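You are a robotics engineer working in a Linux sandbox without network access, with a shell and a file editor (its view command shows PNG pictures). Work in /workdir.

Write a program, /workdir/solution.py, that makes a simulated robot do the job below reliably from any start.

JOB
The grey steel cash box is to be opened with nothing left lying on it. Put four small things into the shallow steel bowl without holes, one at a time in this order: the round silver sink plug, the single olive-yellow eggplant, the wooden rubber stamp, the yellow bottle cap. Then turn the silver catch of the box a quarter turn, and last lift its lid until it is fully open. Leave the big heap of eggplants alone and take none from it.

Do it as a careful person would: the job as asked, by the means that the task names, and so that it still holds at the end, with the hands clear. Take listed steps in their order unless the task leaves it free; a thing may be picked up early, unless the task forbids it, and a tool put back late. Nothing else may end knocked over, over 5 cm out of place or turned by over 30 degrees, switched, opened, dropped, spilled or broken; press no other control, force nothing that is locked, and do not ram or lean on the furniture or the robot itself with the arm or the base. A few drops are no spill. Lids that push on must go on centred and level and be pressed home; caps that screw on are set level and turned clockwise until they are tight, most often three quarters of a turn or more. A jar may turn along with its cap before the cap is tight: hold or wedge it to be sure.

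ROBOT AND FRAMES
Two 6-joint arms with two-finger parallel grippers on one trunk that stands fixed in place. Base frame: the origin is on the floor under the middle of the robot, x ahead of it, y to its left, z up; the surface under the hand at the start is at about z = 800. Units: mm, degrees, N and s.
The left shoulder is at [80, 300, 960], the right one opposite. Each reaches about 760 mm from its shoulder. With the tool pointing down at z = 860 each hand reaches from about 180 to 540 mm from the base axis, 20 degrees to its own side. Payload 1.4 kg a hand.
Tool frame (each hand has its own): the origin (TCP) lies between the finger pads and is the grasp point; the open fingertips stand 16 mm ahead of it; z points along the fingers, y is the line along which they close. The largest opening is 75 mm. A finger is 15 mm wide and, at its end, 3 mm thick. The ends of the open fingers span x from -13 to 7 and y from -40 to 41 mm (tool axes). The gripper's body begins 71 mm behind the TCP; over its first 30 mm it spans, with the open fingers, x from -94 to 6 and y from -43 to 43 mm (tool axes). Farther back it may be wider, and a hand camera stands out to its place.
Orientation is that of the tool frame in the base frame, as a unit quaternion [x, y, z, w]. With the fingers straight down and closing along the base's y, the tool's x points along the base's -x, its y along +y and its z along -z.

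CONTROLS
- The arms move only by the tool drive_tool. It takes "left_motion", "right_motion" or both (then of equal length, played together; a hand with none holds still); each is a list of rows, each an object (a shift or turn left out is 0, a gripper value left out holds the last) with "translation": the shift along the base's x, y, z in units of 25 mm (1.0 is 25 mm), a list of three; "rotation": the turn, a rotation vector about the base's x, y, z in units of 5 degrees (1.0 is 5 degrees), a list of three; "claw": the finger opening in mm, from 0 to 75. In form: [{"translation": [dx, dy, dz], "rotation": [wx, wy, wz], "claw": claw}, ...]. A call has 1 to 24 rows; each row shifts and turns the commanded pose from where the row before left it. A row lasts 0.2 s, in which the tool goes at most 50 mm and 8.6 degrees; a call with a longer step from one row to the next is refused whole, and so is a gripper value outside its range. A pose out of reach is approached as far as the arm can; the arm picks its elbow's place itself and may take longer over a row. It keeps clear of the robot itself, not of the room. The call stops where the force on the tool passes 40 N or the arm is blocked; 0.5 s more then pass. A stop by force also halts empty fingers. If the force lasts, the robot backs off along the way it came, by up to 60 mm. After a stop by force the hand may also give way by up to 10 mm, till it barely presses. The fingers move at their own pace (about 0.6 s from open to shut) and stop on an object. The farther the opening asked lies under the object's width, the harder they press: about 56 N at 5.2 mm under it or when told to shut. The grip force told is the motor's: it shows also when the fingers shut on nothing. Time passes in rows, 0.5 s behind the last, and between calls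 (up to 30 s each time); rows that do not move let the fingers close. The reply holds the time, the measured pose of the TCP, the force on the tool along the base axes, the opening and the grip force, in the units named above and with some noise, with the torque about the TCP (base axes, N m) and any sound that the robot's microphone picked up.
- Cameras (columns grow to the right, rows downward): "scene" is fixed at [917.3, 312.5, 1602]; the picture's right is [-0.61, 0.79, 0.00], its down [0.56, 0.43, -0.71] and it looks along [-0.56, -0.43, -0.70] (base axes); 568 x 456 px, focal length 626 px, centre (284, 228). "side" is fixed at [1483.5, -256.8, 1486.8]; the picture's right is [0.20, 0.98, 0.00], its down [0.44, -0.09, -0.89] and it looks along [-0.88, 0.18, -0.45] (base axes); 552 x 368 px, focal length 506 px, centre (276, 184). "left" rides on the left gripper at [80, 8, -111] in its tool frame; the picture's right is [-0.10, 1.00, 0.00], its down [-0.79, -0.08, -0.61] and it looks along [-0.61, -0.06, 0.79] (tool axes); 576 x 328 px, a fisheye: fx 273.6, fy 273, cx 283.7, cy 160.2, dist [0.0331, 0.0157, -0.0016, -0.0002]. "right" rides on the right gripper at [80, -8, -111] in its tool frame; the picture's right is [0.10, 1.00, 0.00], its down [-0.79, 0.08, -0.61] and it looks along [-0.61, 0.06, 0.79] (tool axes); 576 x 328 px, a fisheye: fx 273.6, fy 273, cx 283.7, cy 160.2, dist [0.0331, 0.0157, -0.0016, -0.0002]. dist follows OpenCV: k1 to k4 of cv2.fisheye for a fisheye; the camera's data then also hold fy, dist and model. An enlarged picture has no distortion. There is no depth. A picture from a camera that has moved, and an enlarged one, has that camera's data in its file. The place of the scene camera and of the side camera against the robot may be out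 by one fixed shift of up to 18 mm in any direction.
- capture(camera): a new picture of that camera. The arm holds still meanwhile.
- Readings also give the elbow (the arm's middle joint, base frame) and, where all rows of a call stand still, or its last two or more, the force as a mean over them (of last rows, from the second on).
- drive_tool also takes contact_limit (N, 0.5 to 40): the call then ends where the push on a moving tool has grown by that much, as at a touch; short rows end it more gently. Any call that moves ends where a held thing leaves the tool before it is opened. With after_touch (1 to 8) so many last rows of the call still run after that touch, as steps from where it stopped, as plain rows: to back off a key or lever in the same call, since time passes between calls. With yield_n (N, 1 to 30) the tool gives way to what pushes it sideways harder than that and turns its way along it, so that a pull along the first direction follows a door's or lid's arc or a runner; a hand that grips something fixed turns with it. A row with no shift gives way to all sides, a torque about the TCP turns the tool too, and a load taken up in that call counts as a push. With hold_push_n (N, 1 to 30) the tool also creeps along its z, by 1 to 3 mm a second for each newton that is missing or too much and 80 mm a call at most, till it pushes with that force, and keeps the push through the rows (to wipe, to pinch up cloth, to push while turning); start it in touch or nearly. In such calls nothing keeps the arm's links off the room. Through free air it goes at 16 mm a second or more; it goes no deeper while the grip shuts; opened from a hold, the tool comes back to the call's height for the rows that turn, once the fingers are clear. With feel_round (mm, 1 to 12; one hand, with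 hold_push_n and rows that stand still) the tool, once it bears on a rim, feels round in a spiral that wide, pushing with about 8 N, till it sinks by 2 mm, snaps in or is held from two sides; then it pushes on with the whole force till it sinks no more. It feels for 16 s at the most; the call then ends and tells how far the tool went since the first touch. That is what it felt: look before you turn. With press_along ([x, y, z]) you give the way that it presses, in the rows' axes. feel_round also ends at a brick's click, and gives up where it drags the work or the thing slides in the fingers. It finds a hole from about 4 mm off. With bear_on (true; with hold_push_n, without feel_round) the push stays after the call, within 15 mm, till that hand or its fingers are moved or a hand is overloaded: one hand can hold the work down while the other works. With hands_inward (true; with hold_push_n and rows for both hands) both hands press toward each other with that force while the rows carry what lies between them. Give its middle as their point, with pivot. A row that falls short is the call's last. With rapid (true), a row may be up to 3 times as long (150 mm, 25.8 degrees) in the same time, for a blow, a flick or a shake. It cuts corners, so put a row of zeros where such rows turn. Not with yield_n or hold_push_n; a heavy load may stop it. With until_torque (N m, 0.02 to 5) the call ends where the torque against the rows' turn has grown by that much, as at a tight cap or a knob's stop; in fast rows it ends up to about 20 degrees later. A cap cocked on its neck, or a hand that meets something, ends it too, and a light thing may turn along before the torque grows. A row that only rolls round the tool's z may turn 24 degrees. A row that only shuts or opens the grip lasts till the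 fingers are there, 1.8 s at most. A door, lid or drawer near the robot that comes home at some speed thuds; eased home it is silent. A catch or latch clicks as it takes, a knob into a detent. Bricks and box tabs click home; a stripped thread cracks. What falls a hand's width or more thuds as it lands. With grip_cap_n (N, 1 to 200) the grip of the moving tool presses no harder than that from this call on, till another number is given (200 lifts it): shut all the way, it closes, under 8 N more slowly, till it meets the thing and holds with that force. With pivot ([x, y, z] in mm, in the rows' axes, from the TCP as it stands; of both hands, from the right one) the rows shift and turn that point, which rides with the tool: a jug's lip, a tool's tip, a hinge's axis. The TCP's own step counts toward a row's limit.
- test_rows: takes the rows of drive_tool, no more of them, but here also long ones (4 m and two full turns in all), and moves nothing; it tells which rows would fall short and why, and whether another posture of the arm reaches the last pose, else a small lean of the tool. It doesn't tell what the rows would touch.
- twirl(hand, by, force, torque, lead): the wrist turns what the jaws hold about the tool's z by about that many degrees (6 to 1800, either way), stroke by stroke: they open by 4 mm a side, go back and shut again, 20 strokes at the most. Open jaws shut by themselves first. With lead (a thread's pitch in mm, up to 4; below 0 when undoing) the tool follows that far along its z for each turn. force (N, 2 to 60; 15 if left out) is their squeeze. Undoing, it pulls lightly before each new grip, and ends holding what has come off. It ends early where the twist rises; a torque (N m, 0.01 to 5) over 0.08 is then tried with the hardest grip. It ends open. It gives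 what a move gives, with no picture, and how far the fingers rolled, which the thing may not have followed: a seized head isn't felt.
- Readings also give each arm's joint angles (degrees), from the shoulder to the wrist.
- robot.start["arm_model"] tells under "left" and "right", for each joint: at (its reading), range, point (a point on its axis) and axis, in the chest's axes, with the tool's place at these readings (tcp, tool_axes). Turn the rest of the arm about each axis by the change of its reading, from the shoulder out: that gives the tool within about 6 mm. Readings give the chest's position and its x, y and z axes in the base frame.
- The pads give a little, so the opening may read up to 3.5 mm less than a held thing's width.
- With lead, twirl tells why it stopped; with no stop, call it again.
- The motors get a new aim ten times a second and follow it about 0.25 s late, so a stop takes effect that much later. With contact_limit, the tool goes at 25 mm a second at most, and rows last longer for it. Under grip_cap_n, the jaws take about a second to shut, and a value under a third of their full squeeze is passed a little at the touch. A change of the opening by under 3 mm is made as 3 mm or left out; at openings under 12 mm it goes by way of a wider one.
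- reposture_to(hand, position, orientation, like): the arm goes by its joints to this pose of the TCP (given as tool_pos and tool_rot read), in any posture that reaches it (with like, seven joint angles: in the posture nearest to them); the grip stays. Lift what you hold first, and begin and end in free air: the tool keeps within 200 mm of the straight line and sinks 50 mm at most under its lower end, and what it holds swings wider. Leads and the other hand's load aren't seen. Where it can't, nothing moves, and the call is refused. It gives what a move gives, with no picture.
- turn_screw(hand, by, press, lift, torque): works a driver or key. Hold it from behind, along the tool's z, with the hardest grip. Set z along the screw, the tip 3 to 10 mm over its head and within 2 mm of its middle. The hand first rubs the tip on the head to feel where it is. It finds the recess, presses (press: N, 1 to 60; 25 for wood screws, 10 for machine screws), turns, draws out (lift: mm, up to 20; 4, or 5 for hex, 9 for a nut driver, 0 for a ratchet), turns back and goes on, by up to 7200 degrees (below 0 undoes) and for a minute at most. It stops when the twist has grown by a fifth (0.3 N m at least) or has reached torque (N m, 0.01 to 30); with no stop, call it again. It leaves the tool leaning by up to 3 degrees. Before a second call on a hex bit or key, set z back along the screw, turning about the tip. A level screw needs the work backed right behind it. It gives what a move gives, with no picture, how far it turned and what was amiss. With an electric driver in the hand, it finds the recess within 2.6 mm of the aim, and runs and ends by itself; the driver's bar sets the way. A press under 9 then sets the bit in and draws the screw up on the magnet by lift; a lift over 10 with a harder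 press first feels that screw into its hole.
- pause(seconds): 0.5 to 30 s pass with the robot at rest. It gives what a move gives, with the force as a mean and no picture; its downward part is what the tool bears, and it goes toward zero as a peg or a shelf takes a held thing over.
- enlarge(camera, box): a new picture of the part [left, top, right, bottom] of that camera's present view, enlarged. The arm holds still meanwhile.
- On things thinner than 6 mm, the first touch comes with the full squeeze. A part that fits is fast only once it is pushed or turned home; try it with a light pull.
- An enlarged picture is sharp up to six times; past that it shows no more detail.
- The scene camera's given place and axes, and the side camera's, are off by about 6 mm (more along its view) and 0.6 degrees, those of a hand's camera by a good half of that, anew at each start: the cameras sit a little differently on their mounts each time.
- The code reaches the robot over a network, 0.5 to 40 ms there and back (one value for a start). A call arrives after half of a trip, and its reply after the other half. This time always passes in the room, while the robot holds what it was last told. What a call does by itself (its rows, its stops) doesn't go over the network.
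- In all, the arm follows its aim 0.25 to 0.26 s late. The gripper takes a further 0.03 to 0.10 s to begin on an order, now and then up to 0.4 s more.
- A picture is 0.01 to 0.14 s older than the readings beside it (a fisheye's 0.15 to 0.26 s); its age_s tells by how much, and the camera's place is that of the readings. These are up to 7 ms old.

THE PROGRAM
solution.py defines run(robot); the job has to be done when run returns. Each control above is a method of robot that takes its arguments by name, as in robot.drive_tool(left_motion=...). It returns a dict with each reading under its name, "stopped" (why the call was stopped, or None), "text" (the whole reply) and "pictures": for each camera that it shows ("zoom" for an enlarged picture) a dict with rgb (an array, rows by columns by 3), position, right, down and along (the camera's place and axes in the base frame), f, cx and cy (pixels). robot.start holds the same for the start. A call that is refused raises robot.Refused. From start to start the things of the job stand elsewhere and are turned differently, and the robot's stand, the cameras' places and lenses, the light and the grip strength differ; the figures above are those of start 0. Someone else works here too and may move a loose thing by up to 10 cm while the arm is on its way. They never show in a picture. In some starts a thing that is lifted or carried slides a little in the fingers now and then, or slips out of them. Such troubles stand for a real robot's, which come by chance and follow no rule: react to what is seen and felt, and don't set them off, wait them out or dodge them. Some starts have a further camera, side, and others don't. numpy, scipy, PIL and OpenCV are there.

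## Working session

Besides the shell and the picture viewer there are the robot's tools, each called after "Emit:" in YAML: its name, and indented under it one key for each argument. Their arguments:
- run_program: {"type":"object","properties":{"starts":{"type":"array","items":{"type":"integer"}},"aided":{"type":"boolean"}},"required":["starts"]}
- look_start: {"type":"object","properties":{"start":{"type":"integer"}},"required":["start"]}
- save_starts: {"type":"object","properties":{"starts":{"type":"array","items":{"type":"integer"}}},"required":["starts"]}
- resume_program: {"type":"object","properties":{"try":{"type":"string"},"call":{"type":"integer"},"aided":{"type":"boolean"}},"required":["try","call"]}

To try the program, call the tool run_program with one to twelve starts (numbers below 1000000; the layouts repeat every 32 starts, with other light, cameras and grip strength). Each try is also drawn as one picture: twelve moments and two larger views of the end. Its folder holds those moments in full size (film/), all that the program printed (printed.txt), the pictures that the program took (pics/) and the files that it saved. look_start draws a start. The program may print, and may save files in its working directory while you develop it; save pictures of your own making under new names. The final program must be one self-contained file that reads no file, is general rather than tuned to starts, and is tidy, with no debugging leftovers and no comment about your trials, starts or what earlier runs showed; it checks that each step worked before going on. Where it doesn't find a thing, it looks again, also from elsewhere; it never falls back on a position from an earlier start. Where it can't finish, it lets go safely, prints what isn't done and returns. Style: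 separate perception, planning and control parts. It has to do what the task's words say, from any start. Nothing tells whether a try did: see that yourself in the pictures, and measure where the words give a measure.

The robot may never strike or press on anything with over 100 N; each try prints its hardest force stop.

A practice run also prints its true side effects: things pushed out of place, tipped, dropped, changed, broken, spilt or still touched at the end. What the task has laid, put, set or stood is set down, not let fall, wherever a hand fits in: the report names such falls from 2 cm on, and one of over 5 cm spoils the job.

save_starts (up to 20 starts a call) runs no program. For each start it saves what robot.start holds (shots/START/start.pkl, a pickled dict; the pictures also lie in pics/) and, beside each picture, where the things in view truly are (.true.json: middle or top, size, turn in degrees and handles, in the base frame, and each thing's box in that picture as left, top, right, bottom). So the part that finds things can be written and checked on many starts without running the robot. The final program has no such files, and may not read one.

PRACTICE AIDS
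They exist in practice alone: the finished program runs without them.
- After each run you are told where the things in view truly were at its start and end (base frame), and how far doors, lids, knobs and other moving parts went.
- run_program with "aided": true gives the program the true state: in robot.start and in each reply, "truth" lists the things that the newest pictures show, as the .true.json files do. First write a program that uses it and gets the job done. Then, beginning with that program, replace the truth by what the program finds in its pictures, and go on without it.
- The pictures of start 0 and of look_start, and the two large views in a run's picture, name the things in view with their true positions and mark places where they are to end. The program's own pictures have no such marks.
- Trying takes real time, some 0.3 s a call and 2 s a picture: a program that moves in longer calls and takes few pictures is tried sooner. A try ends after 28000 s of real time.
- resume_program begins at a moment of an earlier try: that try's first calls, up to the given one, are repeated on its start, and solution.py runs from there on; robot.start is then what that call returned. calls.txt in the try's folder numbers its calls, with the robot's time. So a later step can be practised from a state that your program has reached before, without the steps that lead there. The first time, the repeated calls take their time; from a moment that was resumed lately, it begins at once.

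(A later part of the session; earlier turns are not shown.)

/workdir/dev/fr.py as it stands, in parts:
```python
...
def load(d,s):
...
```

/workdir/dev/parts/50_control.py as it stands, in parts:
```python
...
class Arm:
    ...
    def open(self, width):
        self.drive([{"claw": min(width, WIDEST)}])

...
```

Emit:
run_program:
  starts: [100,102,104,106,108,110,112,114,116,118,120,122]

```text
start 100: the program ran to its end; ended at 392 s after 204 calls; force stops 0; side effects: none; picture: runs/014_start100/film.png
truly, at the start (base frame, mm): plug middle [447.0, 32.0, 880.0], turned -90.0 degrees; scale bowl middle [542.0, -191.0, 822.0], turned 11.0 degrees; eggplant middle [437.0, 146.0, 894.0], turned -121.0 degrees; rubber stamp middle [505.0, 102.0, 906.0], turned -120.0 degrees; lid middle [392.0, 96.0, 873.0], turned -90.0 degrees; cash box catch middle [457.0, -18.0, 873.0], turned to 0.0 degrees (shut 0.0, open 90.0); cash box lid middle [439.0, 78.0, 865.0], turned to -0.0 degrees (shut 0.0, open 100.0); cash box middle [437.0, 74.0, 834.0], turned -120.0 degrees; weathered board middle [798.0, -427.0, 808.0], turned -95.0 degrees; dotted cloth middle [581.0, -702.0, 837.0], its own corners [[446.0, -572.0, 801.0], [461.0, -817.0, 801.0], [708.0, -837.0, 801.0], [708.0, -560.0, 801.0]], 55% lying open
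truly, at the end (base frame, mm): plug middle [536.0, -164.0, 817.0], turned -101.0 degrees; scale bowl middle [548.0, -187.0, 822.0], turned 13.0 degrees; eggplant middle [605.0, -201.0, 820.0], turned 179.0 degrees; rubber stamp middle [566.0, -218.0, 843.0], turned -150.0 degrees; lid middle [505.0, -215.0, 812.0], turned -106.0 degrees; cash box catch middle [447.0, -21.0, 873.0], turned to 90.0 degrees (shut 0.0, open 90.0); cash box lid middle [486.0, 159.0, 940.0], turned to 100.0 degrees (shut 0.0, open 100.0); dotted cloth middle [581.0, -702.0, 837.0], its own corners [[446.0, -572.0, 801.0], [461.0, -817.0, 801.0], [708.0, -837.0, 801.0], [708.0, -560.0, 801.0]], 55% lying open
truly, parts that move: cash box catch turns from 0 (shut) to 90 (open) degrees: 0 at the start, 0 to 90 on the way, 90 at the end; cash box lid turns from 0 (shut) to 100 (open) degrees: -0 at the start, -0 to 100 on the way, 100 at the end
Done: put the plug in the bowl
Done: put the eggplant in the bowl
Done: put the stamp in the bowl
Done: put the cap in the bowl
Trouble: the catch is not where it was.
Done: turn the catch
Done: open the lid

start 102: the program ran to its end; ended at 364 s after 188 calls; force stops 0; side effects: none; picture: runs/014_start102/film.png
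truly, at the start (base frame, mm): plug middle [497.0, 32.0, 880.0], turned -90.0 degrees; scale bowl middle [621.0, -222.0, 822.0], turned 15.0 degrees; eggplant middle [487.0, 146.0, 894.0], turned -121.0 degrees; rubber stamp middle [555.0, 102.0, 906.0], turned -120.0 degrees; lid middle [442.0, 96.0, 873.0], turned -90.0 degrees; cash box catch middle [507.0, -18.0, 873.0], turned to 0.0 degrees (shut 0.0, open 90.0); cash box lid middle [489.0, 78.0, 865.0], turned to -0.0 degrees (shut 0.0, open 100.0); cash box middle [487.0, 74.0, 834.0], turned -120.0 degrees
truly, at the end (base frame, mm): plug middle [615.0, -198.0, 817.0], turned -103.0 degrees; scale bowl middle [621.0, -222.0, 822.0], turned 15.0 degrees; eggplant middle [676.0, -246.0, 822.0], turned -180.0 degrees; rubber stamp middle [626.0, -259.0, 843.0], turned -171.0 degrees; lid middle [572.0, -240.0, 813.0], turned -127.0 degrees; cash box catch middle [496.0, -18.0, 873.0], turned to 90.0 degrees (shut 0.0, open 90.0); cash box lid middle [538.0, 161.0, 940.0], turned to 100.0 degrees (shut 0.0, open 100.0); dotted cloth middle [631.0, -702.0, 837.0], its own corners [[496.0, -572.0, 801.0], [511.0, -817.0, 801.0], [758.0, -837.0, 801.0], [758.0, -560.0, 801.0]], 55% lying open
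truly, parts that move: cash box catch turns from 0 (shut) to 90 (open) degrees: 0 at the start, 0 to 90 on the way, 90 at the end; cash box lid turns from 0 (shut) to 100 (open) degrees: -0 at the start, -0 to 100 on the way, 100 at the end
Done: put the plug in the bowl
Done: put the eggplant in the bowl
Done: put the stamp in the bowl
Done: put the cap in the bowl
Done: turn the catch
Done: open the lid

start 104: the program ran to its end; ended at 344 s after 178 calls; force stops 0; side effects: none; picture: runs/014_start104/film.png
truly, at the start (base frame, mm): plug middle [447.0, 32.0, 880.0], turned -90.0 degrees; scale bowl middle [465.0, -218.0, 822.0], turned 95.0 degrees; eggplant middle [437.0, 146.0, 894.0], turned -121.0 degrees; rubber stamp middle [505.0, 102.0, 906.0], turned -120.0 degrees; lid middle [392.0, 96.0, 873.0], turned -90.0 degrees; cash box catch middle [457.0, -18.0, 873.0], turned to 0.0 degrees (shut 0.0, open 90.0); cash box lid middle [439.0, 78.0, 865.0], turned to -0.0 degrees (shut 0.0, open 100.0); cash box middle [437.0, 74.0, 834.0], turned -120.0 degrees; weathered board middle [798.0, -427.0, 808.0], turned -95.0 degrees; dotted cloth middle [581.0, -702.0, 837.0], its own corners [[446.0, -572.0, 801.0], [461.0, -817.0, 801.0], [708.0, -837.0, 801.0], [708.0, -560.0, 801.0]], 55% lying open
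truly, at the end (base frame, mm): plug middle [454.0, -191.0, 817.0], turned -135.0 degrees; scale bowl middle [465.0, -218.0, 822.0], turned 95.0 degrees; eggplant middle [500.0, -213.0, 831.0], turned -179.0 degrees; rubber stamp middle [473.0, -252.0, 843.0], turned -171.0 degrees; lid middle [412.0, -231.0, 813.0], turned -129.0 degrees; cash box catch middle [446.0, -19.0, 873.0], turned to 90.0 degrees (shut 0.0, open 90.0); cash box lid middle [487.0, 160.0, 940.0], turned to 100.0 degrees (shut 0.0, open 100.0); dotted cloth middle [581.0, -702.0, 837.0], its own corners [[446.0, -572.0, 801.0], [461.0, -817.0, 801.0], [708.0, -837.0, 801.0], [708.0, -560.0, 801.0]], 55% lying open
truly, parts that move: cash box catch turns from 0 (shut) to 90 (open) degrees: 0 at the start, 0 to 90 on the way, 90 at the end; cash box lid turns from 0 (shut) to 100 (open) degrees: -0 at the start, -0 to 100 on the way, 100 at the end
Done: put the plug in the bowl
Done: put the eggplant in the bowl
Done: put the stamp in the bowl
Done: put the cap in the bowl
Done: turn the catch
Done: open the lid

start 106: the program ran to its end; ended at 367 s after 187 calls; force stops 0; side effects: none; picture: runs/014_start106/film.png
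truly, at the start (base frame, mm): plug middle [447.0, 32.0, 880.0], turned -90.0 degrees; scale bowl middle [571.0, -189.0, 822.0], turned 173.0 degrees; eggplant middle [437.0, 146.0, 894.0], turned -121.0 degrees; rubber stamp middle [505.0, 102.0, 906.0], turned -120.0 degrees; lid middle [392.0, 96.0, 873.0], turned -90.0 degrees; cash box catch middle [457.0, -18.0, 873.0], turned to 0.0 degrees (shut 0.0, open 90.0); cash box lid middle [439.0, 78.0, 865.0], turned to -0.0 degrees (shut 0.0, open 100.0); cash box middle [437.0, 74.0, 834.0], turned -120.0 degrees; weathered board middle [798.0, -427.0, 808.0], turned -95.0 degrees; dotted cloth middle [581.0, -702.0, 837.0], its own corners [[446.0, -572.0, 801.0], [461.0, -817.0, 801.0], [708.0, -837.0, 801.0], [708.0, -560.0, 801.0]], 55% lying open
truly, at the end (base frame, mm): plug middle [561.0, -163.0, 817.0], turned -101.0 degrees; scale bowl middle [575.0, -186.0, 822.0], turned 174.0 degrees; eggplant middle [617.0, -170.0, 831.0], turned 163.0 degrees; rubber stamp middle [594.0, -217.0, 843.0], turned -150.0 degrees; lid middle [524.0, -208.0, 814.0], turned -108.0 degrees; cash box catch middle [446.0, -20.0, 873.0], turned to 90.0 degrees (shut 0.0, open 90.0); cash box lid middle [487.0, 159.0, 940.0], turned to 100.0 degrees (shut 0.0, open 100.0); dotted cloth middle [581.0, -702.0, 837.0], its own corners [[446.0, -572.0, 801.0], [461.0, -817.0, 801.0], [708.0, -837.0, 801.0], [708.0, -560.0, 801.0]], 55% lying open
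truly, parts that move: cash box catch turns from 0 (shut) to 90 (open) degrees: 0 at the start, 0 to 90 on the way, 90 at the end; cash box lid turns from 0 (shut) to 100 (open) degrees: -0 at the start, -0 to 100 on the way, 100 at the end
Done: put the plug in the bowl
Done: put the eggplant in the bowl
Done: put the stamp in the bowl
Done: put the cap in the bowl
Done: turn the catch
Done: open the lid

start 108: the program ran to its end; ended at 391 s after 208 calls; force stops 0; side effects: none; picture: runs/014_start108/film.png
truly, at the start (base frame, mm): plug middle [397.0, 32.0, 880.0], turned -90.0 degrees; scale bowl middle [423.0, -191.0, 822.0], turned -105.0 degrees; eggplant middle [387.0, 146.0, 894.0], turned -121.0 degrees; rubber stamp middle [455.0, 102.0, 906.0], turned -120.0 degrees; lid middle [342.0, 96.0, 873.0], turned -90.0 degrees; cash box catch middle [407.0, -18.0, 873.0], turned to 0.0 degrees (shut 0.0, open 90.0); cash box lid middle [389.0, 78.0, 865.0], turned to -0.0 degrees (shut 0.0, open 100.0); cash box middle [387.0, 74.0, 834.0], turned -120.0 degrees; weathered board middle [748.0, -427.0, 808.0], turned -95.0 degrees; clear bag middle [808.0, 239.0, 854.0], its own corners [[663.0, 260.0, 856.0], [692.0, 152.0, 857.0], [951.0, 218.0, 854.0], [922.0, 323.0, 838.0]], 99% lying open; clear bag middle [810.0, 200.0, 860.0], its own corners [[705.0, 292.0, 854.0], [668.0, 194.0, 858.0], [919.0, 111.0, 864.0], [948.0, 217.0, 861.0]], 95% lying open; dotted cloth middle [531.0, -702.0, 837.0], its own corners [[396.0, -572.0, 801.0], [411.0, -817.0, 801.0], [658.0, -837.0, 801.0], [658.0, -560.0, 801.0]], 55% lying open; cardboard box middle [816.0, 203.0, 868.0], turned -90.0 degrees; welded bag block middle [821.0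, 183.0, 818.0], turned -90.0 degrees; welded bag block middle [825.0, 185.0, 842.0], turned -88.0 degrees
truly, at the end (base frame, mm): plug middle [405.0, -170.0, 817.0], turned -101.0 degrees; scale bowl middle [422.0, -196.0, 822.0], turned -102.0 degrees; eggplant middle [441.0, -147.0, 822.0], turned -127.0 degrees; rubber stamp middle [442.0, -225.0, 843.0], turned -146.0 degrees; lid middle [393.0, -235.0, 810.0], turned -128.0 degrees; cash box catch middle [397.0, -20.0, 873.0], turned to 90.0 degrees (shut 0.0, open 90.0); cash box lid middle [437.0, 160.0, 940.0], turned to 100.0 degrees (shut 0.0, open 100.0); dotted cloth middle [531.0, -702.0, 837.0], its own corners [[396.0, -572.0, 801.0], [411.0, -817.0, 801.0], [658.0, -837.0, 801.0], [658.0, -560.0, 801.0]], 55% lying open
truly, parts that move: cash box catch turns from 0 (shut) to 90 (open) degrees: 0 at the start, 0 to 90 on the way, 90 at the end; cash box lid turns from 0 (shut) to 100 (open) degrees: -0 at the start, -0 to 100 on the way, 100 at the end
Done: put the plug in the bowl
Done: put the eggplant in the bowl
Done: put the stamp in the bowl
Done: put the cap in the bowl
Trouble: the right arm stopped short: stopped in row 4 (right hand): the held thing left the tool; the commanded pose is now the measured one.
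Done: turn the catch
Done: open the lid

start 110: the program ran to its end; ended at 346 s after 177 calls; force stops 0; side effects: none; picture: runs/014_start110/film.png
truly, at the start (base frame, mm): plug middle [497.0, 32.0, 880.0], turned -90.0 degrees; scale bowl middle [625.0, -213.0, 822.0], turned 179.0 degrees; eggplant middle [487.0, 146.0, 894.0], turned -121.0 degrees; rubber stamp middle [555.0, 102.0, 906.0], turned -120.0 degrees; lid middle [442.0, 96.0, 873.0], turned -90.0 degrees; cash box catch middle [507.0, -18.0, 873.0], turned to 0.0 degrees (shut 0.0, open 90.0); cash box lid middle [489.0, 78.0, 865.0], turned to -0.0 degrees (shut 0.0, open 100.0); cash box middle [487.0, 74.0, 834.0], turned -120.0 degrees
truly, at the end (base frame, mm): plug middle [613.0, -190.0, 817.0], turned -104.0 degrees; scale bowl middle [625.0, -213.0, 822.0], turned 179.0 degrees; eggplant middle [671.0, -200.0, 831.0], turned -160.0 degrees; rubber stamp middle [647.0, -242.0, 843.0], turned -150.0 degrees; lid middle [581.0, -237.0, 810.0], turned -108.0 degrees; cash box catch middle [496.0, -20.0, 873.0], turned to 90.0 degrees (shut 0.0, open 90.0); cash box lid middle [537.0, 160.0, 940.0], turned to 100.0 degrees (shut 0.0, open 100.0); dotted cloth middle [631.0, -702.0, 837.0], its own corners [[496.0, -572.0, 801.0], [511.0, -817.0, 801.0], [758.0, -837.0, 801.0], [758.0, -560.0, 801.0]], 55% lying open
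truly, parts that move: cash box catch turns from 0 (shut) to 90 (open) degrees: 0 at the start, 0 to 90 on the way, 90 at the end; cash box lid turns from 0 (shut) to 100 (open) degrees: -0 at the start, -0 to 100 on the way, 100 at the end
Done: put the plug in the bowl
Done: put the eggplant in the bowl
Done: put the stamp in the bowl
Done: put the cap in the bowl
Done: turn the catch
Done: open the lid

start 112: the program ran to its end; ended at 358 s after 184 calls; force stops 0; side effects: none; picture: runs/014_start112/film.png
truly, at the start (base frame, mm): plug middle [447.0, -18.0, 880.0], turned -90.0 degrees; scale bowl middle [562.0, -260.0, 822.0], turned 61.0 degrees; eggplant middle [437.0, 96.0, 894.0], turned -121.0 degrees; rubber stamp middle [505.0, 52.0, 906.0], turned -120.0 degrees; lid middle [392.0, 46.0, 873.0], turned -90.0 degrees; cash box catch middle [457.0, -68.0, 873.0], turned to 0.0 degrees (shut 0.0, open 90.0); cash box lid middle [439.0, 28.0, 865.0], turned to -0.0 degrees (shut 0.0, open 100.0); cash box middle [437.0, 24.0, 834.0], turned -120.0 degrees; weathered board middle [798.0, -477.0, 808.0], turned -95.0 degrees
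truly, at the end (base frame, mm): plug middle [547.0, -234.0, 820.0], turned -102.0 degrees; scale bowl middle [559.0, -266.0, 822.0], turned 64.0 degrees; eggplant middle [586.0, -214.0, 820.0], turned -150.0 degrees; rubber stamp middle [580.0, -295.0, 843.0], turned -148.0 degrees; lid middle [520.0, -301.0, 813.0], turned -128.0 degrees; cash box catch middle [449.0, -71.0, 873.0], turned to 90.0 degrees (shut 0.0, open 90.0); cash box lid middle [487.0, 110.0, 940.0], turned to 100.0 degrees (shut 0.0, open 100.0); dotted cloth middle [581.0, -752.0, 837.0], its own corners [[446.0, -622.0, 801.0], [461.0, -867.0, 801.0], [708.0, -887.0, 801.0], [708.0, -610.0, 801.0]], 55% lying open
truly, parts that move: cash box catch turns from 0 (shut) to 90 (open) degrees: 0 at the start, 0 to 90 on the way, 90 at the end; cash box lid turns from 0 (shut) to 100 (open) degrees: -0 at the start, -0 to 100 on the way, 100 at the end
Done: put the plug in the bowl
Done: put the eggplant in the bowl
Done: put the stamp in the bowl
Done: put the cap in the bowl
Done: turn the catch
Done: open the lid

start 114: the program ran to its end; ended at 310 s after 158 calls; force stops 0; side effects: none; picture: runs/014_start114/film.png
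truly, at the start (base frame, mm): plug middle [447.0, 32.0, 880.0], turned -90.0 degrees; scale bowl middle [526.0, -201.0, 822.0], turned 33.0 degrees; eggplant middle [437.0, 146.0, 894.0], turned -121.0 degrees; rubber stamp middle [505.0, 102.0, 906.0], turned -120.0 degrees; lid middle [392.0, 96.0, 873.0], turned -90.0 degrees; cash box catch middle [457.0, -18.0, 873.0], turned to 0.0 degrees (shut 0.0, open 90.0); cash box lid middle [439.0, 78.0, 865.0], turned to -0.0 degrees (shut 0.0, open 100.0); cash box middle [437.0, 74.0, 834.0], turned -120.0 degrees; weathered board middle [798.0, -427.0, 808.0], turned -95.0 degrees; dotted cloth middle [581.0, -702.0, 837.0], its own corners [[446.0, -572.0, 801.0], [461.0, -817.0, 801.0], [708.0, -837.0, 801.0], [708.0, -560.0, 801.0]], 55% lying open
truly, at the end (base frame, mm): plug middle [517.0, -178.0, 817.0], turned -104.0 degrees; scale bowl middle [527.0, -201.0, 822.0], turned 33.0 degrees; eggplant middle [558.0, -149.0, 819.0], turned -145.0 degrees; rubber stamp middle [546.0, -232.0, 843.0], turned -150.0 degrees; lid middle [490.0, -230.0, 810.0], turned -122.0 degrees; cash box catch middle [446.0, -21.0, 873.0], turned to 90.0 degrees (shut 0.0, open 90.0); cash box lid middle [486.0, 159.0, 940.0], turned to 100.0 degrees (shut 0.0, open 100.0); dotted cloth middle [581.0, -702.0, 837.0], its own corners [[446.0, -572.0, 801.0], [461.0, -817.0, 801.0], [708.0, -837.0, 801.0], [708.0, -560.0, 801.0]], 55% lying open
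truly, parts that move: cash box catch turns from 0 (shut) to 90 (open) degrees: 0 at the start, 0 to 90 on the way, 90 at the end; cash box lid turns from 0 (shut) to 100 (open) degrees: -0 at the start, -0 to 100 on the way, 100 at the end
Done: put the plug in the bowl
Done: put the eggplant in the bowl
Done: put the stamp in the bowl
Done: put the cap in the bowl
Done: turn the catch
Done: open the lid

start 116: the program ran to its end; ended at 359 s after 185 calls; force stops 0; side effects: none; picture: runs/014_start116/film.png
truly, at the start (base frame, mm): plug middle [447.0, -18.0, 880.0], turned -90.0 degrees; scale bowl middle [547.0, -273.0, 822.0], turned -104.0 degrees; eggplant middle [437.0, 96.0, 894.0], turned -121.0 degrees; rubber stamp middle [505.0, 52.0, 906.0], turned -120.0 degrees; lid middle [392.0, 46.0, 873.0], turned -90.0 degrees; cash box catch middle [457.0, -68.0, 873.0], turned to 0.0 degrees (shut 0.0, open 90.0); cash box lid middle [439.0, 28.0, 865.0], turned to -0.0 degrees (shut 0.0, open 100.0); cash box middle [437.0, 24.0, 834.0], turned -120.0 degrees; weathered board middle [798.0, -477.0, 808.0], turned -95.0 degrees
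truly, at the end (base frame, mm): plug middle [534.0, -247.0, 819.0], turned -125.0 degrees; scale bowl middle [545.0, -276.0, 822.0], turned -102.0 degrees; eggplant middle [586.0, -264.0, 831.0], turned -165.0 degrees; rubber stamp middle [556.0, -307.0, 843.0], turned -154.0 degrees; lid middle [504.0, -300.0, 810.0], turned -127.0 degrees; cash box catch middle [448.0, -71.0, 873.0], turned to 90.0 degrees (shut 0.0, open 90.0); cash box lid middle [486.0, 109.0, 940.0], turned to 100.0 degrees (shut 0.0, open 100.0); dotted cloth middle [581.0, -752.0, 837.0], its own corners [[446.0, -622.0, 801.0], [461.0, -867.0, 801.0], [708.0, -887.0, 801.0], [708.0, -610.0, 801.0]], 55% lying open
truly, parts that move: cash box catch turns from 0 (shut) to 90 (open) degrees: 0 at the start, 0 to 90 on the way, 90 at the end; cash box lid turns from 0 (shut) to 100 (open) degrees: -0 at the start, -0 to 100 on the way, 100 at the end
Done: put the plug in the bowl
Done: put the eggplant in the bowl
Done: put the stamp in the bowl
Done: put the cap in the bowl
Done: turn the catch
Done: open the lid

start 118: the program ran to its end; ended at 362 s after 186 calls; force stops 0; side effects: none; picture: runs/014_start118/film.png
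truly, at the start (base frame, mm): plug middle [497.0, 32.0, 880.0], turned -90.0 degrees; scale bowl middle [611.0, -203.0, 822.0], turned 17.0 degrees; eggplant middle [487.0, 146.0, 894.0], turned -121.0 degrees; rubber stamp middle [555.0, 102.0, 906.0], turned -120.0 degrees; lid middle [442.0, 96.0, 873.0], turned -90.0 degrees; cash box catch middle [507.0, -18.0, 873.0], turned to 0.0 degrees (shut 0.0, open 90.0); cash box lid middle [489.0, 78.0, 865.0], turned to -0.0 degrees (shut 0.0, open 100.0); cash box middle [487.0, 74.0, 834.0], turned -120.0 degrees
truly, at the end (base frame, mm): plug middle [595.0, -178.0, 817.0], turned -133.0 degrees; scale bowl middle [611.0, -203.0, 822.0], turned 17.0 degrees; eggplant middle [672.0, -210.0, 822.0], turned -149.0 degrees; rubber stamp middle [622.0, -236.0, 843.0], turned -149.0 degrees; lid middle [562.0, -226.0, 814.0], turned -124.0 degrees; cash box catch middle [497.0, -21.0, 873.0], turned to 90.0 degrees (shut 0.0, open 90.0); cash box lid middle [536.0, 159.0, 940.0], turned to 100.0 degrees (shut 0.0, open 100.0); dotted cloth middle [631.0, -702.0, 837.0], its own corners [[496.0, -572.0, 801.0], [511.0, -817.0, 801.0], [758.0, -837.0, 801.0], [758.0, -560.0, 801.0]], 55% lying open
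truly, parts that move: cash box catch turns from 0 (shut) to 90 (open) degrees: 0 at the start, 0 to 90 on the way, 90 at the end; cash box lid turns from 0 (shut) to 100 (open) degrees: -0 at the start, -0 to 100 on the way, 100 at the end
Done: put the plug in the bowl
Done: put the eggplant in the bowl
Done: put the stamp in the bowl
Done: put the cap in the bowl
Done: turn the catch
Done: open the lid

start 120: the program ran to its end; ended at 362 s after 189 calls; force stops 0; side effects: none; picture: runs/014_start120/film.png
truly, at the start (base frame, mm): plug middle [497.0, 32.0, 880.0], turned -90.0 degrees; scale bowl middle [560.0, -206.0, 822.0], turned 81.0 degrees; eggplant middle [487.0, 146.0, 894.0], turned -121.0 degrees; rubber stamp middle [555.0, 102.0, 906.0], turned -120.0 degrees; lid middle [442.0, 96.0, 873.0], turned -90.0 degrees; cash box catch middle [507.0, -18.0, 873.0], turned to 0.0 degrees (shut 0.0, open 90.0); cash box lid middle [489.0, 78.0, 865.0], turned to -0.0 degrees (shut 0.0, open 100.0); cash box middle [487.0, 74.0, 834.0], turned -120.0 degrees
truly, at the end (base frame, mm): plug middle [548.0, -183.0, 817.0], turned -100.0 degrees; scale bowl middle [560.0, -206.0, 822.0], turned 81.0 degrees; eggplant middle [599.0, -202.0, 831.0], turned -158.0 degrees; rubber stamp middle [572.0, -243.0, 843.0], turned -168.0 degrees; lid middle [513.0, -230.0, 813.0], turned -125.0 degrees; cash box catch middle [498.0, -21.0, 873.0], turned to 90.0 degrees (shut 0.0, open 90.0); cash box lid middle [537.0, 159.0, 940.0], turned to 100.0 degrees (shut 0.0, open 100.0); dotted cloth middle [631.0, -702.0, 837.0], its own corners [[496.0, -572.0, 801.0], [511.0, -817.0, 801.0], [758.0, -837.0, 801.0], [758.0,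 -560.0, 801.0]], 55% lying open
truly, parts that move: cash box catch turns from 0 (shut) to 90 (open) degrees: 0 at the start, 0 to 90 on the way, 90 at the end; cash box lid turns from 0 (shut) to 100 (open) degrees: -0 at the start, -0 to 100 on the way, 100 at the end
Done: put the plug in the bowl
Done: put the eggplant in the bowl
Done: put the stamp in the bowl
Trouble: the cap is not where it was.
Done: put the cap in the bowl
Done: turn the catch
Done: open the lid

start 122: the program ran to its end; ended at 344 s after 183 calls; force stops 0; side effects: none; picture: runs/014_start122/film.png
truly, at the start (base frame, mm): plug middle [447.0, 32.0, 880.0], turned -90.0 degrees; scale bowl middle [535.0, -210.0, 822.0], turned 125.0 degrees; eggplant middle [437.0, 146.0, 894.0], turned -121.0 degrees; rubber stamp middle [505.0, 102.0, 906.0], turned -120.0 degrees; lid middle [392.0, 96.0, 873.0], turned -90.0 degrees; cash box catch middle [457.0, -18.0, 873.0], turned to 0.0 degrees (shut 0.0, open 90.0); cash box lid middle [439.0, 78.0, 865.0], turned to -0.0 degrees (shut 0.0, open 100.0); cash box middle [437.0, 74.0, 834.0], turned -120.0 degrees; weathered board middle [798.0, -427.0, 808.0], turned -95.0 degrees; dotted cloth middle [581.0, -702.0, 837.0], its own corners [[446.0, -572.0, 801.0], [461.0, -817.0, 801.0], [708.0, -837.0, 801.0], [708.0, -560.0, 801.0]], 55% lying open
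truly, at the end (base frame, mm): plug middle [532.0, -182.0, 817.0], turned -132.0 degrees; scale bowl middle [542.0, -206.0, 822.0], turned 129.0 degrees; eggplant middle [578.0, -187.0, 830.0], turned 162.0 degrees; rubber stamp middle [559.0, -236.0, 843.0], turned -150.0 degrees; lid middle [501.0, -241.0, 813.0], turned -128.0 degrees; cash box catch middle [447.0, -20.0, 873.0], turned to 90.0 degrees (shut 0.0, open 90.0); cash box lid middle [487.0, 160.0, 940.0], turned to 100.0 degrees (shut 0.0, open 100.0); dotted cloth middle [581.0, -702.0, 837.0], its own corners [[446.0, -572.0, 801.0], [461.0, -817.0, 801.0], [708.0, -837.0, 801.0], [708.0, -560.0, 801.0]], 55% lying open
truly, parts that move: cash box catch turns from 0 (shut) to 90 (open) degrees: 0 at the start, 0 to 90 on the way, 90 at the end; cash box lid turns from 0 (shut) to 100 (open) degrees: -0 at the start, -0 to 100 on the way, 100 at the end
Done: put the plug in the bowl
Done: put the eggplant in the bowl
Done: put the stamp in the bowl
Done: put the cap in the bowl
Done: turn the catch
Done: open the lid
```

```bash
cd /workdir; for s in 100 106 108 112 122; do echo == $s; grep -E "put_in_bowl|turn_catch|open_lid|fit_bowl v[0-9]+ \[[^]]*\] =>" runs/014_start$s/log.txt | sed -E 's/fit_bowl v[0-9]+ \[[^]]*\] =>//; s/yaw.*//' | tr '\n' ' ' | sed -E 's/ +/ /g'; echo; done; for s in 100 108; do echo == $s; sed -n '/turn_catch/,/open_lid/p' runs/014_start$s/log.txt | cut -c1-170; done
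```

```text
== 100
 [ 543.8 -196. 800.5] [14 t11] put_in_bowl plug [ 543.8 -195.9 800.2] [42 t68] put_in_bowl eggplant [ 550.4 -191.5 800.6] [66 t115] put_in_bowl stamp [ 550.4 -191.5 800.5] [92 t169] put_in_bowl cap [ 549.6 -192.2 800.5] [118 t219] turn_catch [154 t287] turn_catch [ 549.6 -192. 800.3] [186 t347] open_lid 
== 106
 [ 570.4 -193.8 798.2] [14 t11] put_in_bowl plug [ 570.5 -193.8 798.2] [43 t70] put_in_bowl eggplant [ 575. -191.1 800.7] [70 t124] put_in_bowl stamp [ 574.8 -191.2 800.1] [93 t172] put_in_bowl cap [ 575. -191. 800.8] [116 t220] turn_catch [169 t321] open_lid 
== 108
 [ 416. -199.2 800.3] [14 t11] put_in_bowl plug [ 416.1 -199.2 800.2] [45 t72] put_in_bowl eggplant [ 416. -199.2 800.1] [72 t124] put_in_bowl stamp [ 416.1 -199.1 800.1] [98 t174] put_in_bowl cap [ 414.8 -204.1 800.1] [124 t220] turn_catch [155 t275] turn_catch [ 414.8 -204.1 800.1] [190 t344] open_lid 
== 112
 [ 561. -251.2 800.6] [14 t11] put_in_bowl plug [ 561. -251.2 800.6] [44 t74] put_in_bowl eggplant [ 561. -251.2 800.6] [69 t120] put_in_bowl stamp [ 561. -251.2 800.6] [93 t169] put_in_bowl cap [ 557.8 -256.7 800.6] [117 t215] turn_catch [166 t311] open_lid 
== 122
 [ 536.6 -205.4 802.5] [14 t11] put_in_bowl plug [ 536.5 -205.3 802.7] [45 t72] put_in_bowl eggplant [ 543.6 -200.9 802.8] [70 t120] put_in_bowl stamp [ 543.6 -200.9 802.7] [90 t161] put_in_bowl cap [ 543.5 -201. 802.7] [110 t202] turn_catch [162 t295] open_lid 
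== 100
[118 t219] turn_catch
[118 t219] calibrate right
    open right 75.0 [ 272.2 -515.7  975. ] F [ 2.  -0.6 -0.3]
[119 t220] calibrate left
    sight_box v29 [350.1 138.3 950.1] sd[23.7 23.   9.1  3.6  3.7  4.3] => [-0.3 -1.2  0.8  0.4  0.7  0.3] 94/127
    sight_box v30 [336.9 102.8 952.4] sd[1.5 1.8 1.2 0.6 0.5 0.5] => [ 0.7  0.9 -0.4 -0.4  0.2 -0.2] 104/139
    sight_box v31 [402.7 153.1 914.5] sd[1.3 1.7 1.1 0.4 0.4 0.4] => [-1.  -1.6  0.7  0.2 -0.  -0.3] 106/150
    open left 20.2 [401.7 151.5 914.9] F [-0.8 -0.1  0.8]
    settle left [402.6 152.7 896.6] err [ 0.2 -0.8 -0.9] F [-0.4 -0.2  0.7]
[132 t241] catch_stroke
    sight_box v32 [453.  -27.3 917.4] sd[1.1 1.1 1.1 0.3 0.3 0.3] => [-0.7  1.2  0.7  0.4 -0.1 -0.2] 119/154
    find_catch_angle v32 [441.   76.2 800. ] => (-0.50, 0.91)
    open right 24.3 [455.4 -28.5 914. ] F [5.4 3.9 2.6]
    settle right [453.4 -27.9 890.7] err [1.  0.7 0.9] F [ 3.1  2.2 -0.4]
    grip right 4.2 30.8 [454.5 -27.8 891.1]
    open right 25.8 [452.7 -29.  892.1] F [ 1.9  3.5 -0.1]
    open right 74.6 [452.9 -30.9 933.2] F [ 0.2  0.5 -1. ]
    sight_box v33 [453.  -30.9 933.3] sd[1.9 2.1 1.  0.3 0.3 0.3] => [-4.2 -6.8  1.3  0.6  0.2  0.5] 79/163
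    find_catch_angle v33 [441.   76.2 800. ] => (88.84, 0.40)
[150 t280] free_hands
    open right 74.6 [449.6 -36.1 935. ] F [ 0.2  1.1 -0.8]
    open left 40.2 [401.9 152.5 898.7] F [-0.2  0.2 -0.5]
[154 t287] turn_catch
[154 t287] survey
    fit_box v34 [441.   76.2 800. ] => [441.1  76.  800. ] yaw -119.9 up 1.00 s 0.78
    fit_bowl v35 [ 549.6 -192.2  800. ] => [ 549.6 -192.   800.3] yaw -0.0 up 1.00 s 0.87
    fit_thing v35 plug [ 537.9 -168.8  804. ] => [ 537.8 -168.8  804. ] yaw -13.8 up 1.00 s 0.82
    fit_thing v35 eggplant [ 609.  -194.9  810.8] => [ 609.  -195.2  810.8] yaw -0.0 up 1.00 s 0.62
    fit_thing v35 stamp [ 568.2 -222.1  801.7] => [ 568.2 -222.1  801.7] yaw 30.4 up 1.00 s 0.81
    fit_thing v35 cap [ 507.9 -220.3  806.1] => [ 507.8 -220.2  806.1] yaw -15.9 up 1.00 s 0.66
[159 t300] calibrate right
[159 t300] calibrate left
    open left 75.0 [273.6 499.8 968.6] F [ 0.1 -0.6  0.7]
    sight_box v36 [404.9 151.  901.8] sd[1.1 1.1 1.  0.4 0.4 0.4] => [ 1.3  1.2 -0.4 -0.2  0.1 -0.1] 100/149
    open left 19.8 [405.9 151.9 901.1] F [-0.9  1.   0.7]
    settle left [402.9 152.6 896.6] err [-0.4 -0.2  1.4] F [-0.3 -0.3  0.3]
[168 t318] catch_stroke
    sight_box v37 [442.6 -21.  918.5] sd[1.3 1.2 0.9 0.3 0.3 0.3] => [-0.3  1.3 -1.4 -0.9 -0.4 -0.5] 57/93
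    find_catch_angle v37 [441.1  76.  800. ] => (90.58, 0.75)
    open right 23.7 [448.8 -26.1 914.1] F [-5.5 -3.  -1.4]
    settle right [447.2 -25.1 890.1] err [ 0.9  0.3 -0.1] F [6.1 4.1 1. ]
    grip right 4.0 31.5 [446.6 -26.3 889.5]
    open right 26.2 [445.1 -26.  890.8] F [-3.5 -2.3 -1.4]
    open right 75.0 [444.2 -26.3 930. ] F [3.6 2.1 0.6]
    sight_box v38 [444.3 -26.4 930.1] sd[1.1 1.  0.9 0.3 0.3 0.3] => [-2.3  2.7 -0.1 -0.4 -0.   0. ] 58/93
    find_catch_angle v38 [441.1  76.  800. ] => (90.29, 0.73)
    <= catch_stroke True
[186 t347] open_lid
== 108
[124 t220] turn_catch
[124 t220] calibrate right
    open right 74.9 [ 261.1 -517.7  971.6] F [-1.1  1.2 -0.7]
[125 t222] calibrate left
    sight_box v31 [297.8 141.4 950.8] sd[23.5 22.8  8.6  3.6  3.7  4.3] => [-8.7 -8.4  2.5 -0.3 -1.1 -0.4] 93/130
    sight_box v32 [281.9 107.2 953.9] sd[1.5 1.7 1.2 0.5 0.5 0.5] => [-0.3 -0.4 -0.7 -0.2  0.1  0.1] 103/136
    sight_box v33 [345.1 149.8 915.1] sd[1.3 1.8 1.1 0.4 0.4 0.4] => [-0.6 -0.1  0.9  0.2 -0.2 -0.1] 104/143
    open left 20.1 [344.5 150.  913.3] F [-1.5  0.8  0.3]
    settle left [345.1 150.  896.6] err [-0.1 -0.3  1.2] F [-0.5 -1.2  1.8]
[137 t242] catch_stroke
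    sight_box v34 [396.5 -31.9 920.9] sd[1.  1.  1.  0.3 0.4 0.3] => [ 0.3  1.2  1.1  0.2  0.  -0.4] 109/135
    find_catch_angle v34 [383.1  73.  800. ] => (-1.00, 0.90)
    open right 23.9 [396.  -29.8 910.8] F [2.4 1.1 0.8]
    settle right [396.3 -30.4 889.5] err [ 0.1 -0.8 -1.3] F [ 0.   0.2 -1.6]
    grip right 9.5 28.5 [396.8 -33.2 889. ]
      [stopped] 149 stopped in row 4 (right hand): the held thing left the tool; the commanded pose is now the measured one
[151 t269] free_hands
    open right 23.9 [395.  -34.  889.9] F [-2.6 -2.9 -0.9]
    open left 39.9 [341.9 150.3 901.1] F [ 1.2 -0.8 -1.9]
[155 t275] turn_catch
[155 t275] survey
    fit_box v35 [383.1  73.  800. ] => [383.2  72.8 800. ] yaw -120.0 up 1.00 s 0.76
    fit_bowl v36 [ 414.8 -204.1  800. ] => [ 414.8 -204.1  800.1] yaw -0.0 up 1.00 s 0.85
    fit_thing v36 plug [ 398.3 -178.4  803.9] => [ 398.5 -178.6  803.9] yaw -14.0 up 1.00 s 0.77
    fit_thing v36 stamp [ 434.8 -232.5  801.7] => [ 434.8 -232.5  801.7] yaw 34.0 up 1.00 s 0.82
    fit_thing v36 cap [ 386.6 -243.6  803.7] => [ 386.8 -243.6  803.7] yaw -0.0 up 1.00 s 0.76
    fit_thing v36 eggplant [ 445.2 -162.2  804.4] => [ 445.3 -162.2  804.4] yaw -0.0 up 1.00 s 0.86
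[160 t286] calibrate right
    open right 74.5 [ 260.5 -510.4  976.1] F [ 3.4 -3.5 -0.2]
[161 t287] calibrate left
    open left 74.9 [259.7 500.4 969. ] F [-0.7 -1.8 -0.4]
    sight_box v37 [345.3 148.9 900.5] sd[1.1 1.1 1.  0.4 0.4 0.4] => [ 1.   0.8 -0.3  0.   0.2 -0. ] 103/148
    open left 20.1 [345.9 149.8 899.8] F [ 2.8 -0.8  0.6]
    settle left [345.4 149.8 896.6] err [-0.8  0.9 -0.7] F [-0.3  1.5 -1.7]
[170 t304] catch_stroke
    sight_box v38 [402.3 -33.3 916.8] sd[1.  1.  1.  0.3 0.3 0.3] => [ 0.2 -0.  -0.4  0.1 -0.2 -0.1] 107/131
    find_catch_angle v38 [383.2  72.8 800. ] => (0.13, 0.89)
    open right 23.6 [393.9 -31.3 911.1] F [-0.7  0.1  0.1]
    settle right [395.8 -31.  890.1] err [-0.7 -0.2  1.3] F [-3.  -2.4 -1.5]
    grip right 3.8 32.8 [397.9 -30.  893.2]
    open right 26.2 [397.8 -29.9 894. ] F [ 0.9  0.5 -0.8]
    open right 74.9 [402.5 -30.4 937.5] F [-0.8  0.  -0.8]
    sight_box v39 [402.7 -30.4 937.6] sd[1.9 2.1 0.9 0.3 0.3 0.3] => [-3.7  0.4 -0.1 -0.6  0.2  0.3] 77/138
    find_catch_angle v39 [383.2  72.8 800. ] => (88.49, 0.66)
    <= catch_stroke True
[190 t344] open_lid
```

```bash
cd /workdir; cat > dev/calls.py <<'EOF'
import sys,pickle,numpy as np
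np.set_printoptions(suppress=True,precision=1,linewidth=200)
L=pickle.load(open(f'/workdir/runs/{sys.argv[1]}/calls.pkl','rb'))
for i in range(int(sys.argv[2]),int(sys.argv[3])):
    n,kw,r,T=L[i]
    if 't' not in r: print(i,n);continue
    side='left' if 'left_motion' in kw else 'right';rows=kw.get(side+'_motion',[])
    d=np.sum([np.array(x.get('translation',[0,0,0]))*25. for x in rows],0) if rows else 0
    print(i,n[:5],side[0],len(rows),d,'pos',np.array(r[side+'_tool_pos']),'F',np.array(r[side+'_contact_force']),'M',r[side+'_moment'],'w',r[side+'_width'],'q',np.array(r[side+'_joint angles']),r['stopped'] or '')
EOF
sed -n '/\] place/,/survey/p' runs/014_start100/log.txt | head -9; python dev/calls.py 014_start100 30 42; echo; sed -n '/pick cap/,/survey/p' runs/014_start112/log.txt|tail -9; python dev/calls.py 014_start112 104 115; python dev/calls.py 014_start108 141 151
```

```text
[28 t43] place [444.5  25.7 894.6]
    fit_bowl v13 [ 543.8 -196.   800. ] (6, 6, 4, 1, 1, 0) => [ 544.3 -198.   798.6] yaw -0.0 up 1.00 s 0.80
    fit_thing v13 plug [ 530.1 -176.5  845.3] (1, 1, 6) => [ 531.1 -176.1  844.9] yaw -14.0 up 1.00 s 0.67
[32 t50] set_down [ 528.6 -175.   831.6]
    settle right [ 528.6 -175.   843.6] err [ 0.1  0.7 -1.9] F [ 1.6  0.1 -1.5]
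    open right 39.7 [ 529.  -174.8  834.8] F [2.5 1.  0.9]
[39 t64] survey
[52 t90] place [435.3 143.3 885.3]
    fit_bowl v17 [ 543.8 -195.9  800. ] (6, 6, 4, 1, 1, 0) => [ 543.5 -199.5  796.9] yaw 0.0 up 1.00 s 0.73
30 drive r 3 [0. 0. 0.] pos [ 524.9 -168.6  874.7] F [1.8 1.3 0.9] M [-0.04, 0.02, -0.05] w 19.7 q [15.6 40.4  0.  73.9 45.  90.3  3.3] 
31 capture
32 drive r 10 [  1.9   3.9 -29.4] pos [ 529.2 -164.   850.8] F [0.5 0.1 1.2] M [-0.03, 0.03, 0.0] w 19.7 q [15.9 42.4  0.  76.2 40.  90.1  3.3] 
33 drive r 7 [-1.8 -3.4 -5.1] pos [ 526.9 -166.   842.2] F [-3.2 -1.2  0.2] M [-0.05, -0.01, 0.01] w 19.7 q [15.6 43.2  0.  76.5 39.9 89.7  3.3] 
34 drive r 7 [2.  0.6 8.4] pos [ 526.3 -165.9  842.9] F [-3.5 -0.6 -0.8] M [-0.03, -0.05, -0.03] w 19.7 q [15.7 43.2  0.  76.4 40.2 89.7  3.3] 
35 drive r 4 [0.7 0.2 3.2] pos [ 527.3 -165.6  843.5] F [ 1.6  0.1 -1.5] M [0.0, -0.01, -0.03] w 19.7 q [15.6 43.2  0.  76.3 40.  89.7  3.3] 
36 drive r 8 [ -1.5  -2.8 -16. ] pos [ 527.1 -166.4  836.5] F [2.2 0.3 0.3] M [0.06, 0.05, -0.01] w 19.7 q [15.7 43.2  0.  78.  38.  90.   3.3] 
37 drive r 1 [0. 0. 0.] pos [ 527.6 -166.1  836.6] F [2.5 1.  0.9] M [0.04, 0.06, 0.03] w 39.7 q [15.7 43.2  0.  78.  37.8 90.1  3.3] 
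38 drive r 10 [-3.2  0.9 55.1] pos [ 523.5 -167.3  880.7] F [ 0.9  0.6 -2.7] M [0.06, 0.01, -0.03] w 39.7 q [15.9 39.8  0.  73.5 45.8 90.4  3.3] 
39 drive r 21 [-256.7 -340.7   85. ] pos [ 270.7 -509.   971.8] F [ 4.  -1.6  1.3] M [-0.03, -0.01, -0.02] w 39.7 q [-44.6  15.3   0.   89.1  75.8  90.2  -0.2] 
40 enlarge
41 enlarge

    grip right 31.1 10.7 [391.7  55.3 886.1]
    <= pick [391.7  55.3 886.1]
[105 t192] place [391.7  55.3 886.1]
    fit_bowl v27 [ 561.  -251.2  800. ] (6, 6, 4, 1, 1, 0) => [ 558.6 -253.5  798.4] yaw -0.0 up 1.00 s 0.85
    fit_thing v27 cap [ 518.4 -287.9  849.3] (1, 1, 6) => [ 518.5 -287.9  849.8] yaw -41.6 up 1.00 s 0.18
[109 t201] set_down [ 513.1 -289.8  827.4]
    settle right [ 513.1 -289.8  839.4] err [ 0.2  1.  -0.2] F [0.2 0.6 1.2]
    open right 51.0 [ 513.2 -289.1  828.9] F [-4.6  1.7  0.8]
[114 t211] survey
104 drive r 3 [0. 0. 0.] pos [386.7  47.9 886.6] F [0.6 1.3 0.4] M [-0.04, 0.01, 0.02] w 31.1 q [46.3 50.2  0.  53.2 65.7 89.2  2.2] 
105 drive r 8 [-0.6  0.6 31.9] pos [386.   48.6 919. ] F [-4.8 -5.2 -1.8] M [0.01, -0.04, 0.05] w 31.1 q [46.3 50.2  0.  45.8 72.6 89.   2.4] 
106 drive r 21 [ 134.3 -345.2  -41.8] pos [ 518.6 -296.2  869.3] F [ 4.6 -0.3 -0.6] M [-0.05, 0.04, -0.05] w 31.1 q [ 0.2 45.7  0.  65.1 59.  88.8 -2.2] 
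107 drive r 3 [0. 0. 0.] pos [ 518.6 -296.2  869.3] F [4.5 0.6 0.2] M [-0.02, 0.06, -0.06] w 31.1 q [ 0.2 45.7  0.  65.1 59.  88.8 -2.2] 
108 capture
109 drive r 12 [ -3.9  -1.5 -37.8] pos [ 517.5 -296.9  843.1] F [-3.2  0.1  1.7] M [-0.07, 0.02, 0.03] w 31.1 q [ 0.1 45.7  0.  71.1 52.1 88.7 -1.9] 
110 drive r 4 [-0.9 -1.  -3.1] pos [ 517.  -296.9  839.7] F [0.2 0.6 1.2] M [-0.06, 0.04, -0.02] w 31.1 q [ 0.1 45.7  0.  71.9 51.3 88.7 -1.9] 
111 drive r 7 [-0.3 -1.3 -9.8] pos [ 516.5 -298.1  829.5] F [-1.9  0.2  2.1] M [-0.03, 0.04, -0.04] w 31.1 q [-0.1 46.7  0.  72.5 50.1 88.5 -2. ] 
112 drive r 1 [0. 0. 0.] pos [ 516.9 -297.2  829.4] F [-4.6  1.7  0.8] M [-0.07, -0.03, -0.04] w 51.0 q [-0.2 46.8  0.  72.5 50.1 88.  -2. ] 
113 drive r 10 [ 0.6  0.4 54.2] pos [ 513.4 -298.2  868.7] F [-0.4  0.1 -2.3] M [-0.02, -0.05, -0.03] w 51.0 q [-0.4 44.5  0.  67.4 58.1 87.8 -2.1] 
114 drive r 17 [-248.5 -209.9   98.4] pos [ 269.6 -509.4  974.9] F [ 3.7 -2.7  0.8] M [-0.02, -0.04, 0.02] w 51.0 q [-44.7  14.5   0.   89.3  75.7  90.4  -0.4] 
141 drive r 4 [-1.3  0.2 -7.9] pos [401.9 -21.1 914.5] F [-4.4 -5.3 -1.2] M [0.07, 0.05, 0.05] w 74.9 q [ 41.8  55.5   0.   38.3  87.   92.5 -17.6] 
142 drive r 1 [0. 0. 0.] pos [403.3 -20.4 911.9] F [2.4 1.1 0.8] M [0.02, 0.02, 0.03] w 23.9 q [ 41.9  55.7   0.   38.5  86.5  92.6 -17.6] 
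143 drive r 7 [  3.8  -1.  -10.2] pos [405.  -21.1 896.1] F [5.2 5.2 0.3] M [-0.05, 0.01, -0.07] w 23.9 q [ 41.5  53.5   0.   46.   80.2  92.  -18.2] 
144 drive r 7 [-2.6  2.1 -5.3] pos [402.7 -20.5 889.2] F [ 2.6  3.  -1.2] M [0.0, 0.06, 0.03] w 23.9 q [ 41.8  53.4   0.   47.9  78.8  92.4 -17.7] 
145 drive r 4 [ 1.8 -2.2  0. ] pos [404.  -21.5 889.2] F [ 0.   0.5 -0.1] M [0.0, -0.01, -0.01] w 23.9 q [ 41.6  53.4   0.   47.8  78.8  92.4 -17.8] 
146 drive r 4 [0. 0. 0.] pos [404.  -21.5 889.3] F [ 0.   1.  -0.8] M [0.0, 0.01, -0.01] w 23.9 q [ 41.6  53.4   0.   47.8  78.8  92.4 -17.8] 
147 drive r 4 [0. 0. 0.] pos [404.1 -21.5 889.4] F [ 0.   0.2 -1.6] M [0.03, 0.01, -0.04] w 23.9 q [ 41.6  53.4   0.   47.8  78.8  92.4 -17.8] 
148 drive r 3 [0. 0. 0.] pos [404.5 -23.5 890.2] F [-1.7 -0.7 -0.8] M [0.04, -0.04, 0.12] w 9.5 q [ 41.6  53.4   0.   47.7  79.2  92.8 -18.3] 
149 drive r 24 [-6.7  0.7 -1.3] pos [402.5 -24.1 891. ] F [-3.1 -3.7  0.1] M [-0.03, 0.31, -0.17] w 3.8 q [ 41.8  53.2   0.   47.9  79.5  92.7 -19.5] stopped in row 4 (right hand): the held thing left the tool; the commanded pose is now the measured one
150 drive l 10 [ 1.  -0.5 50.3] pos [350.2 158.9 896.4] F [-0.6  0.4 -2.4] M [0.0, -0.05, -0.04] w 20.1 q [ 25.6   6.9   0.  116.3  38.7  89.   -1.3] 
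```

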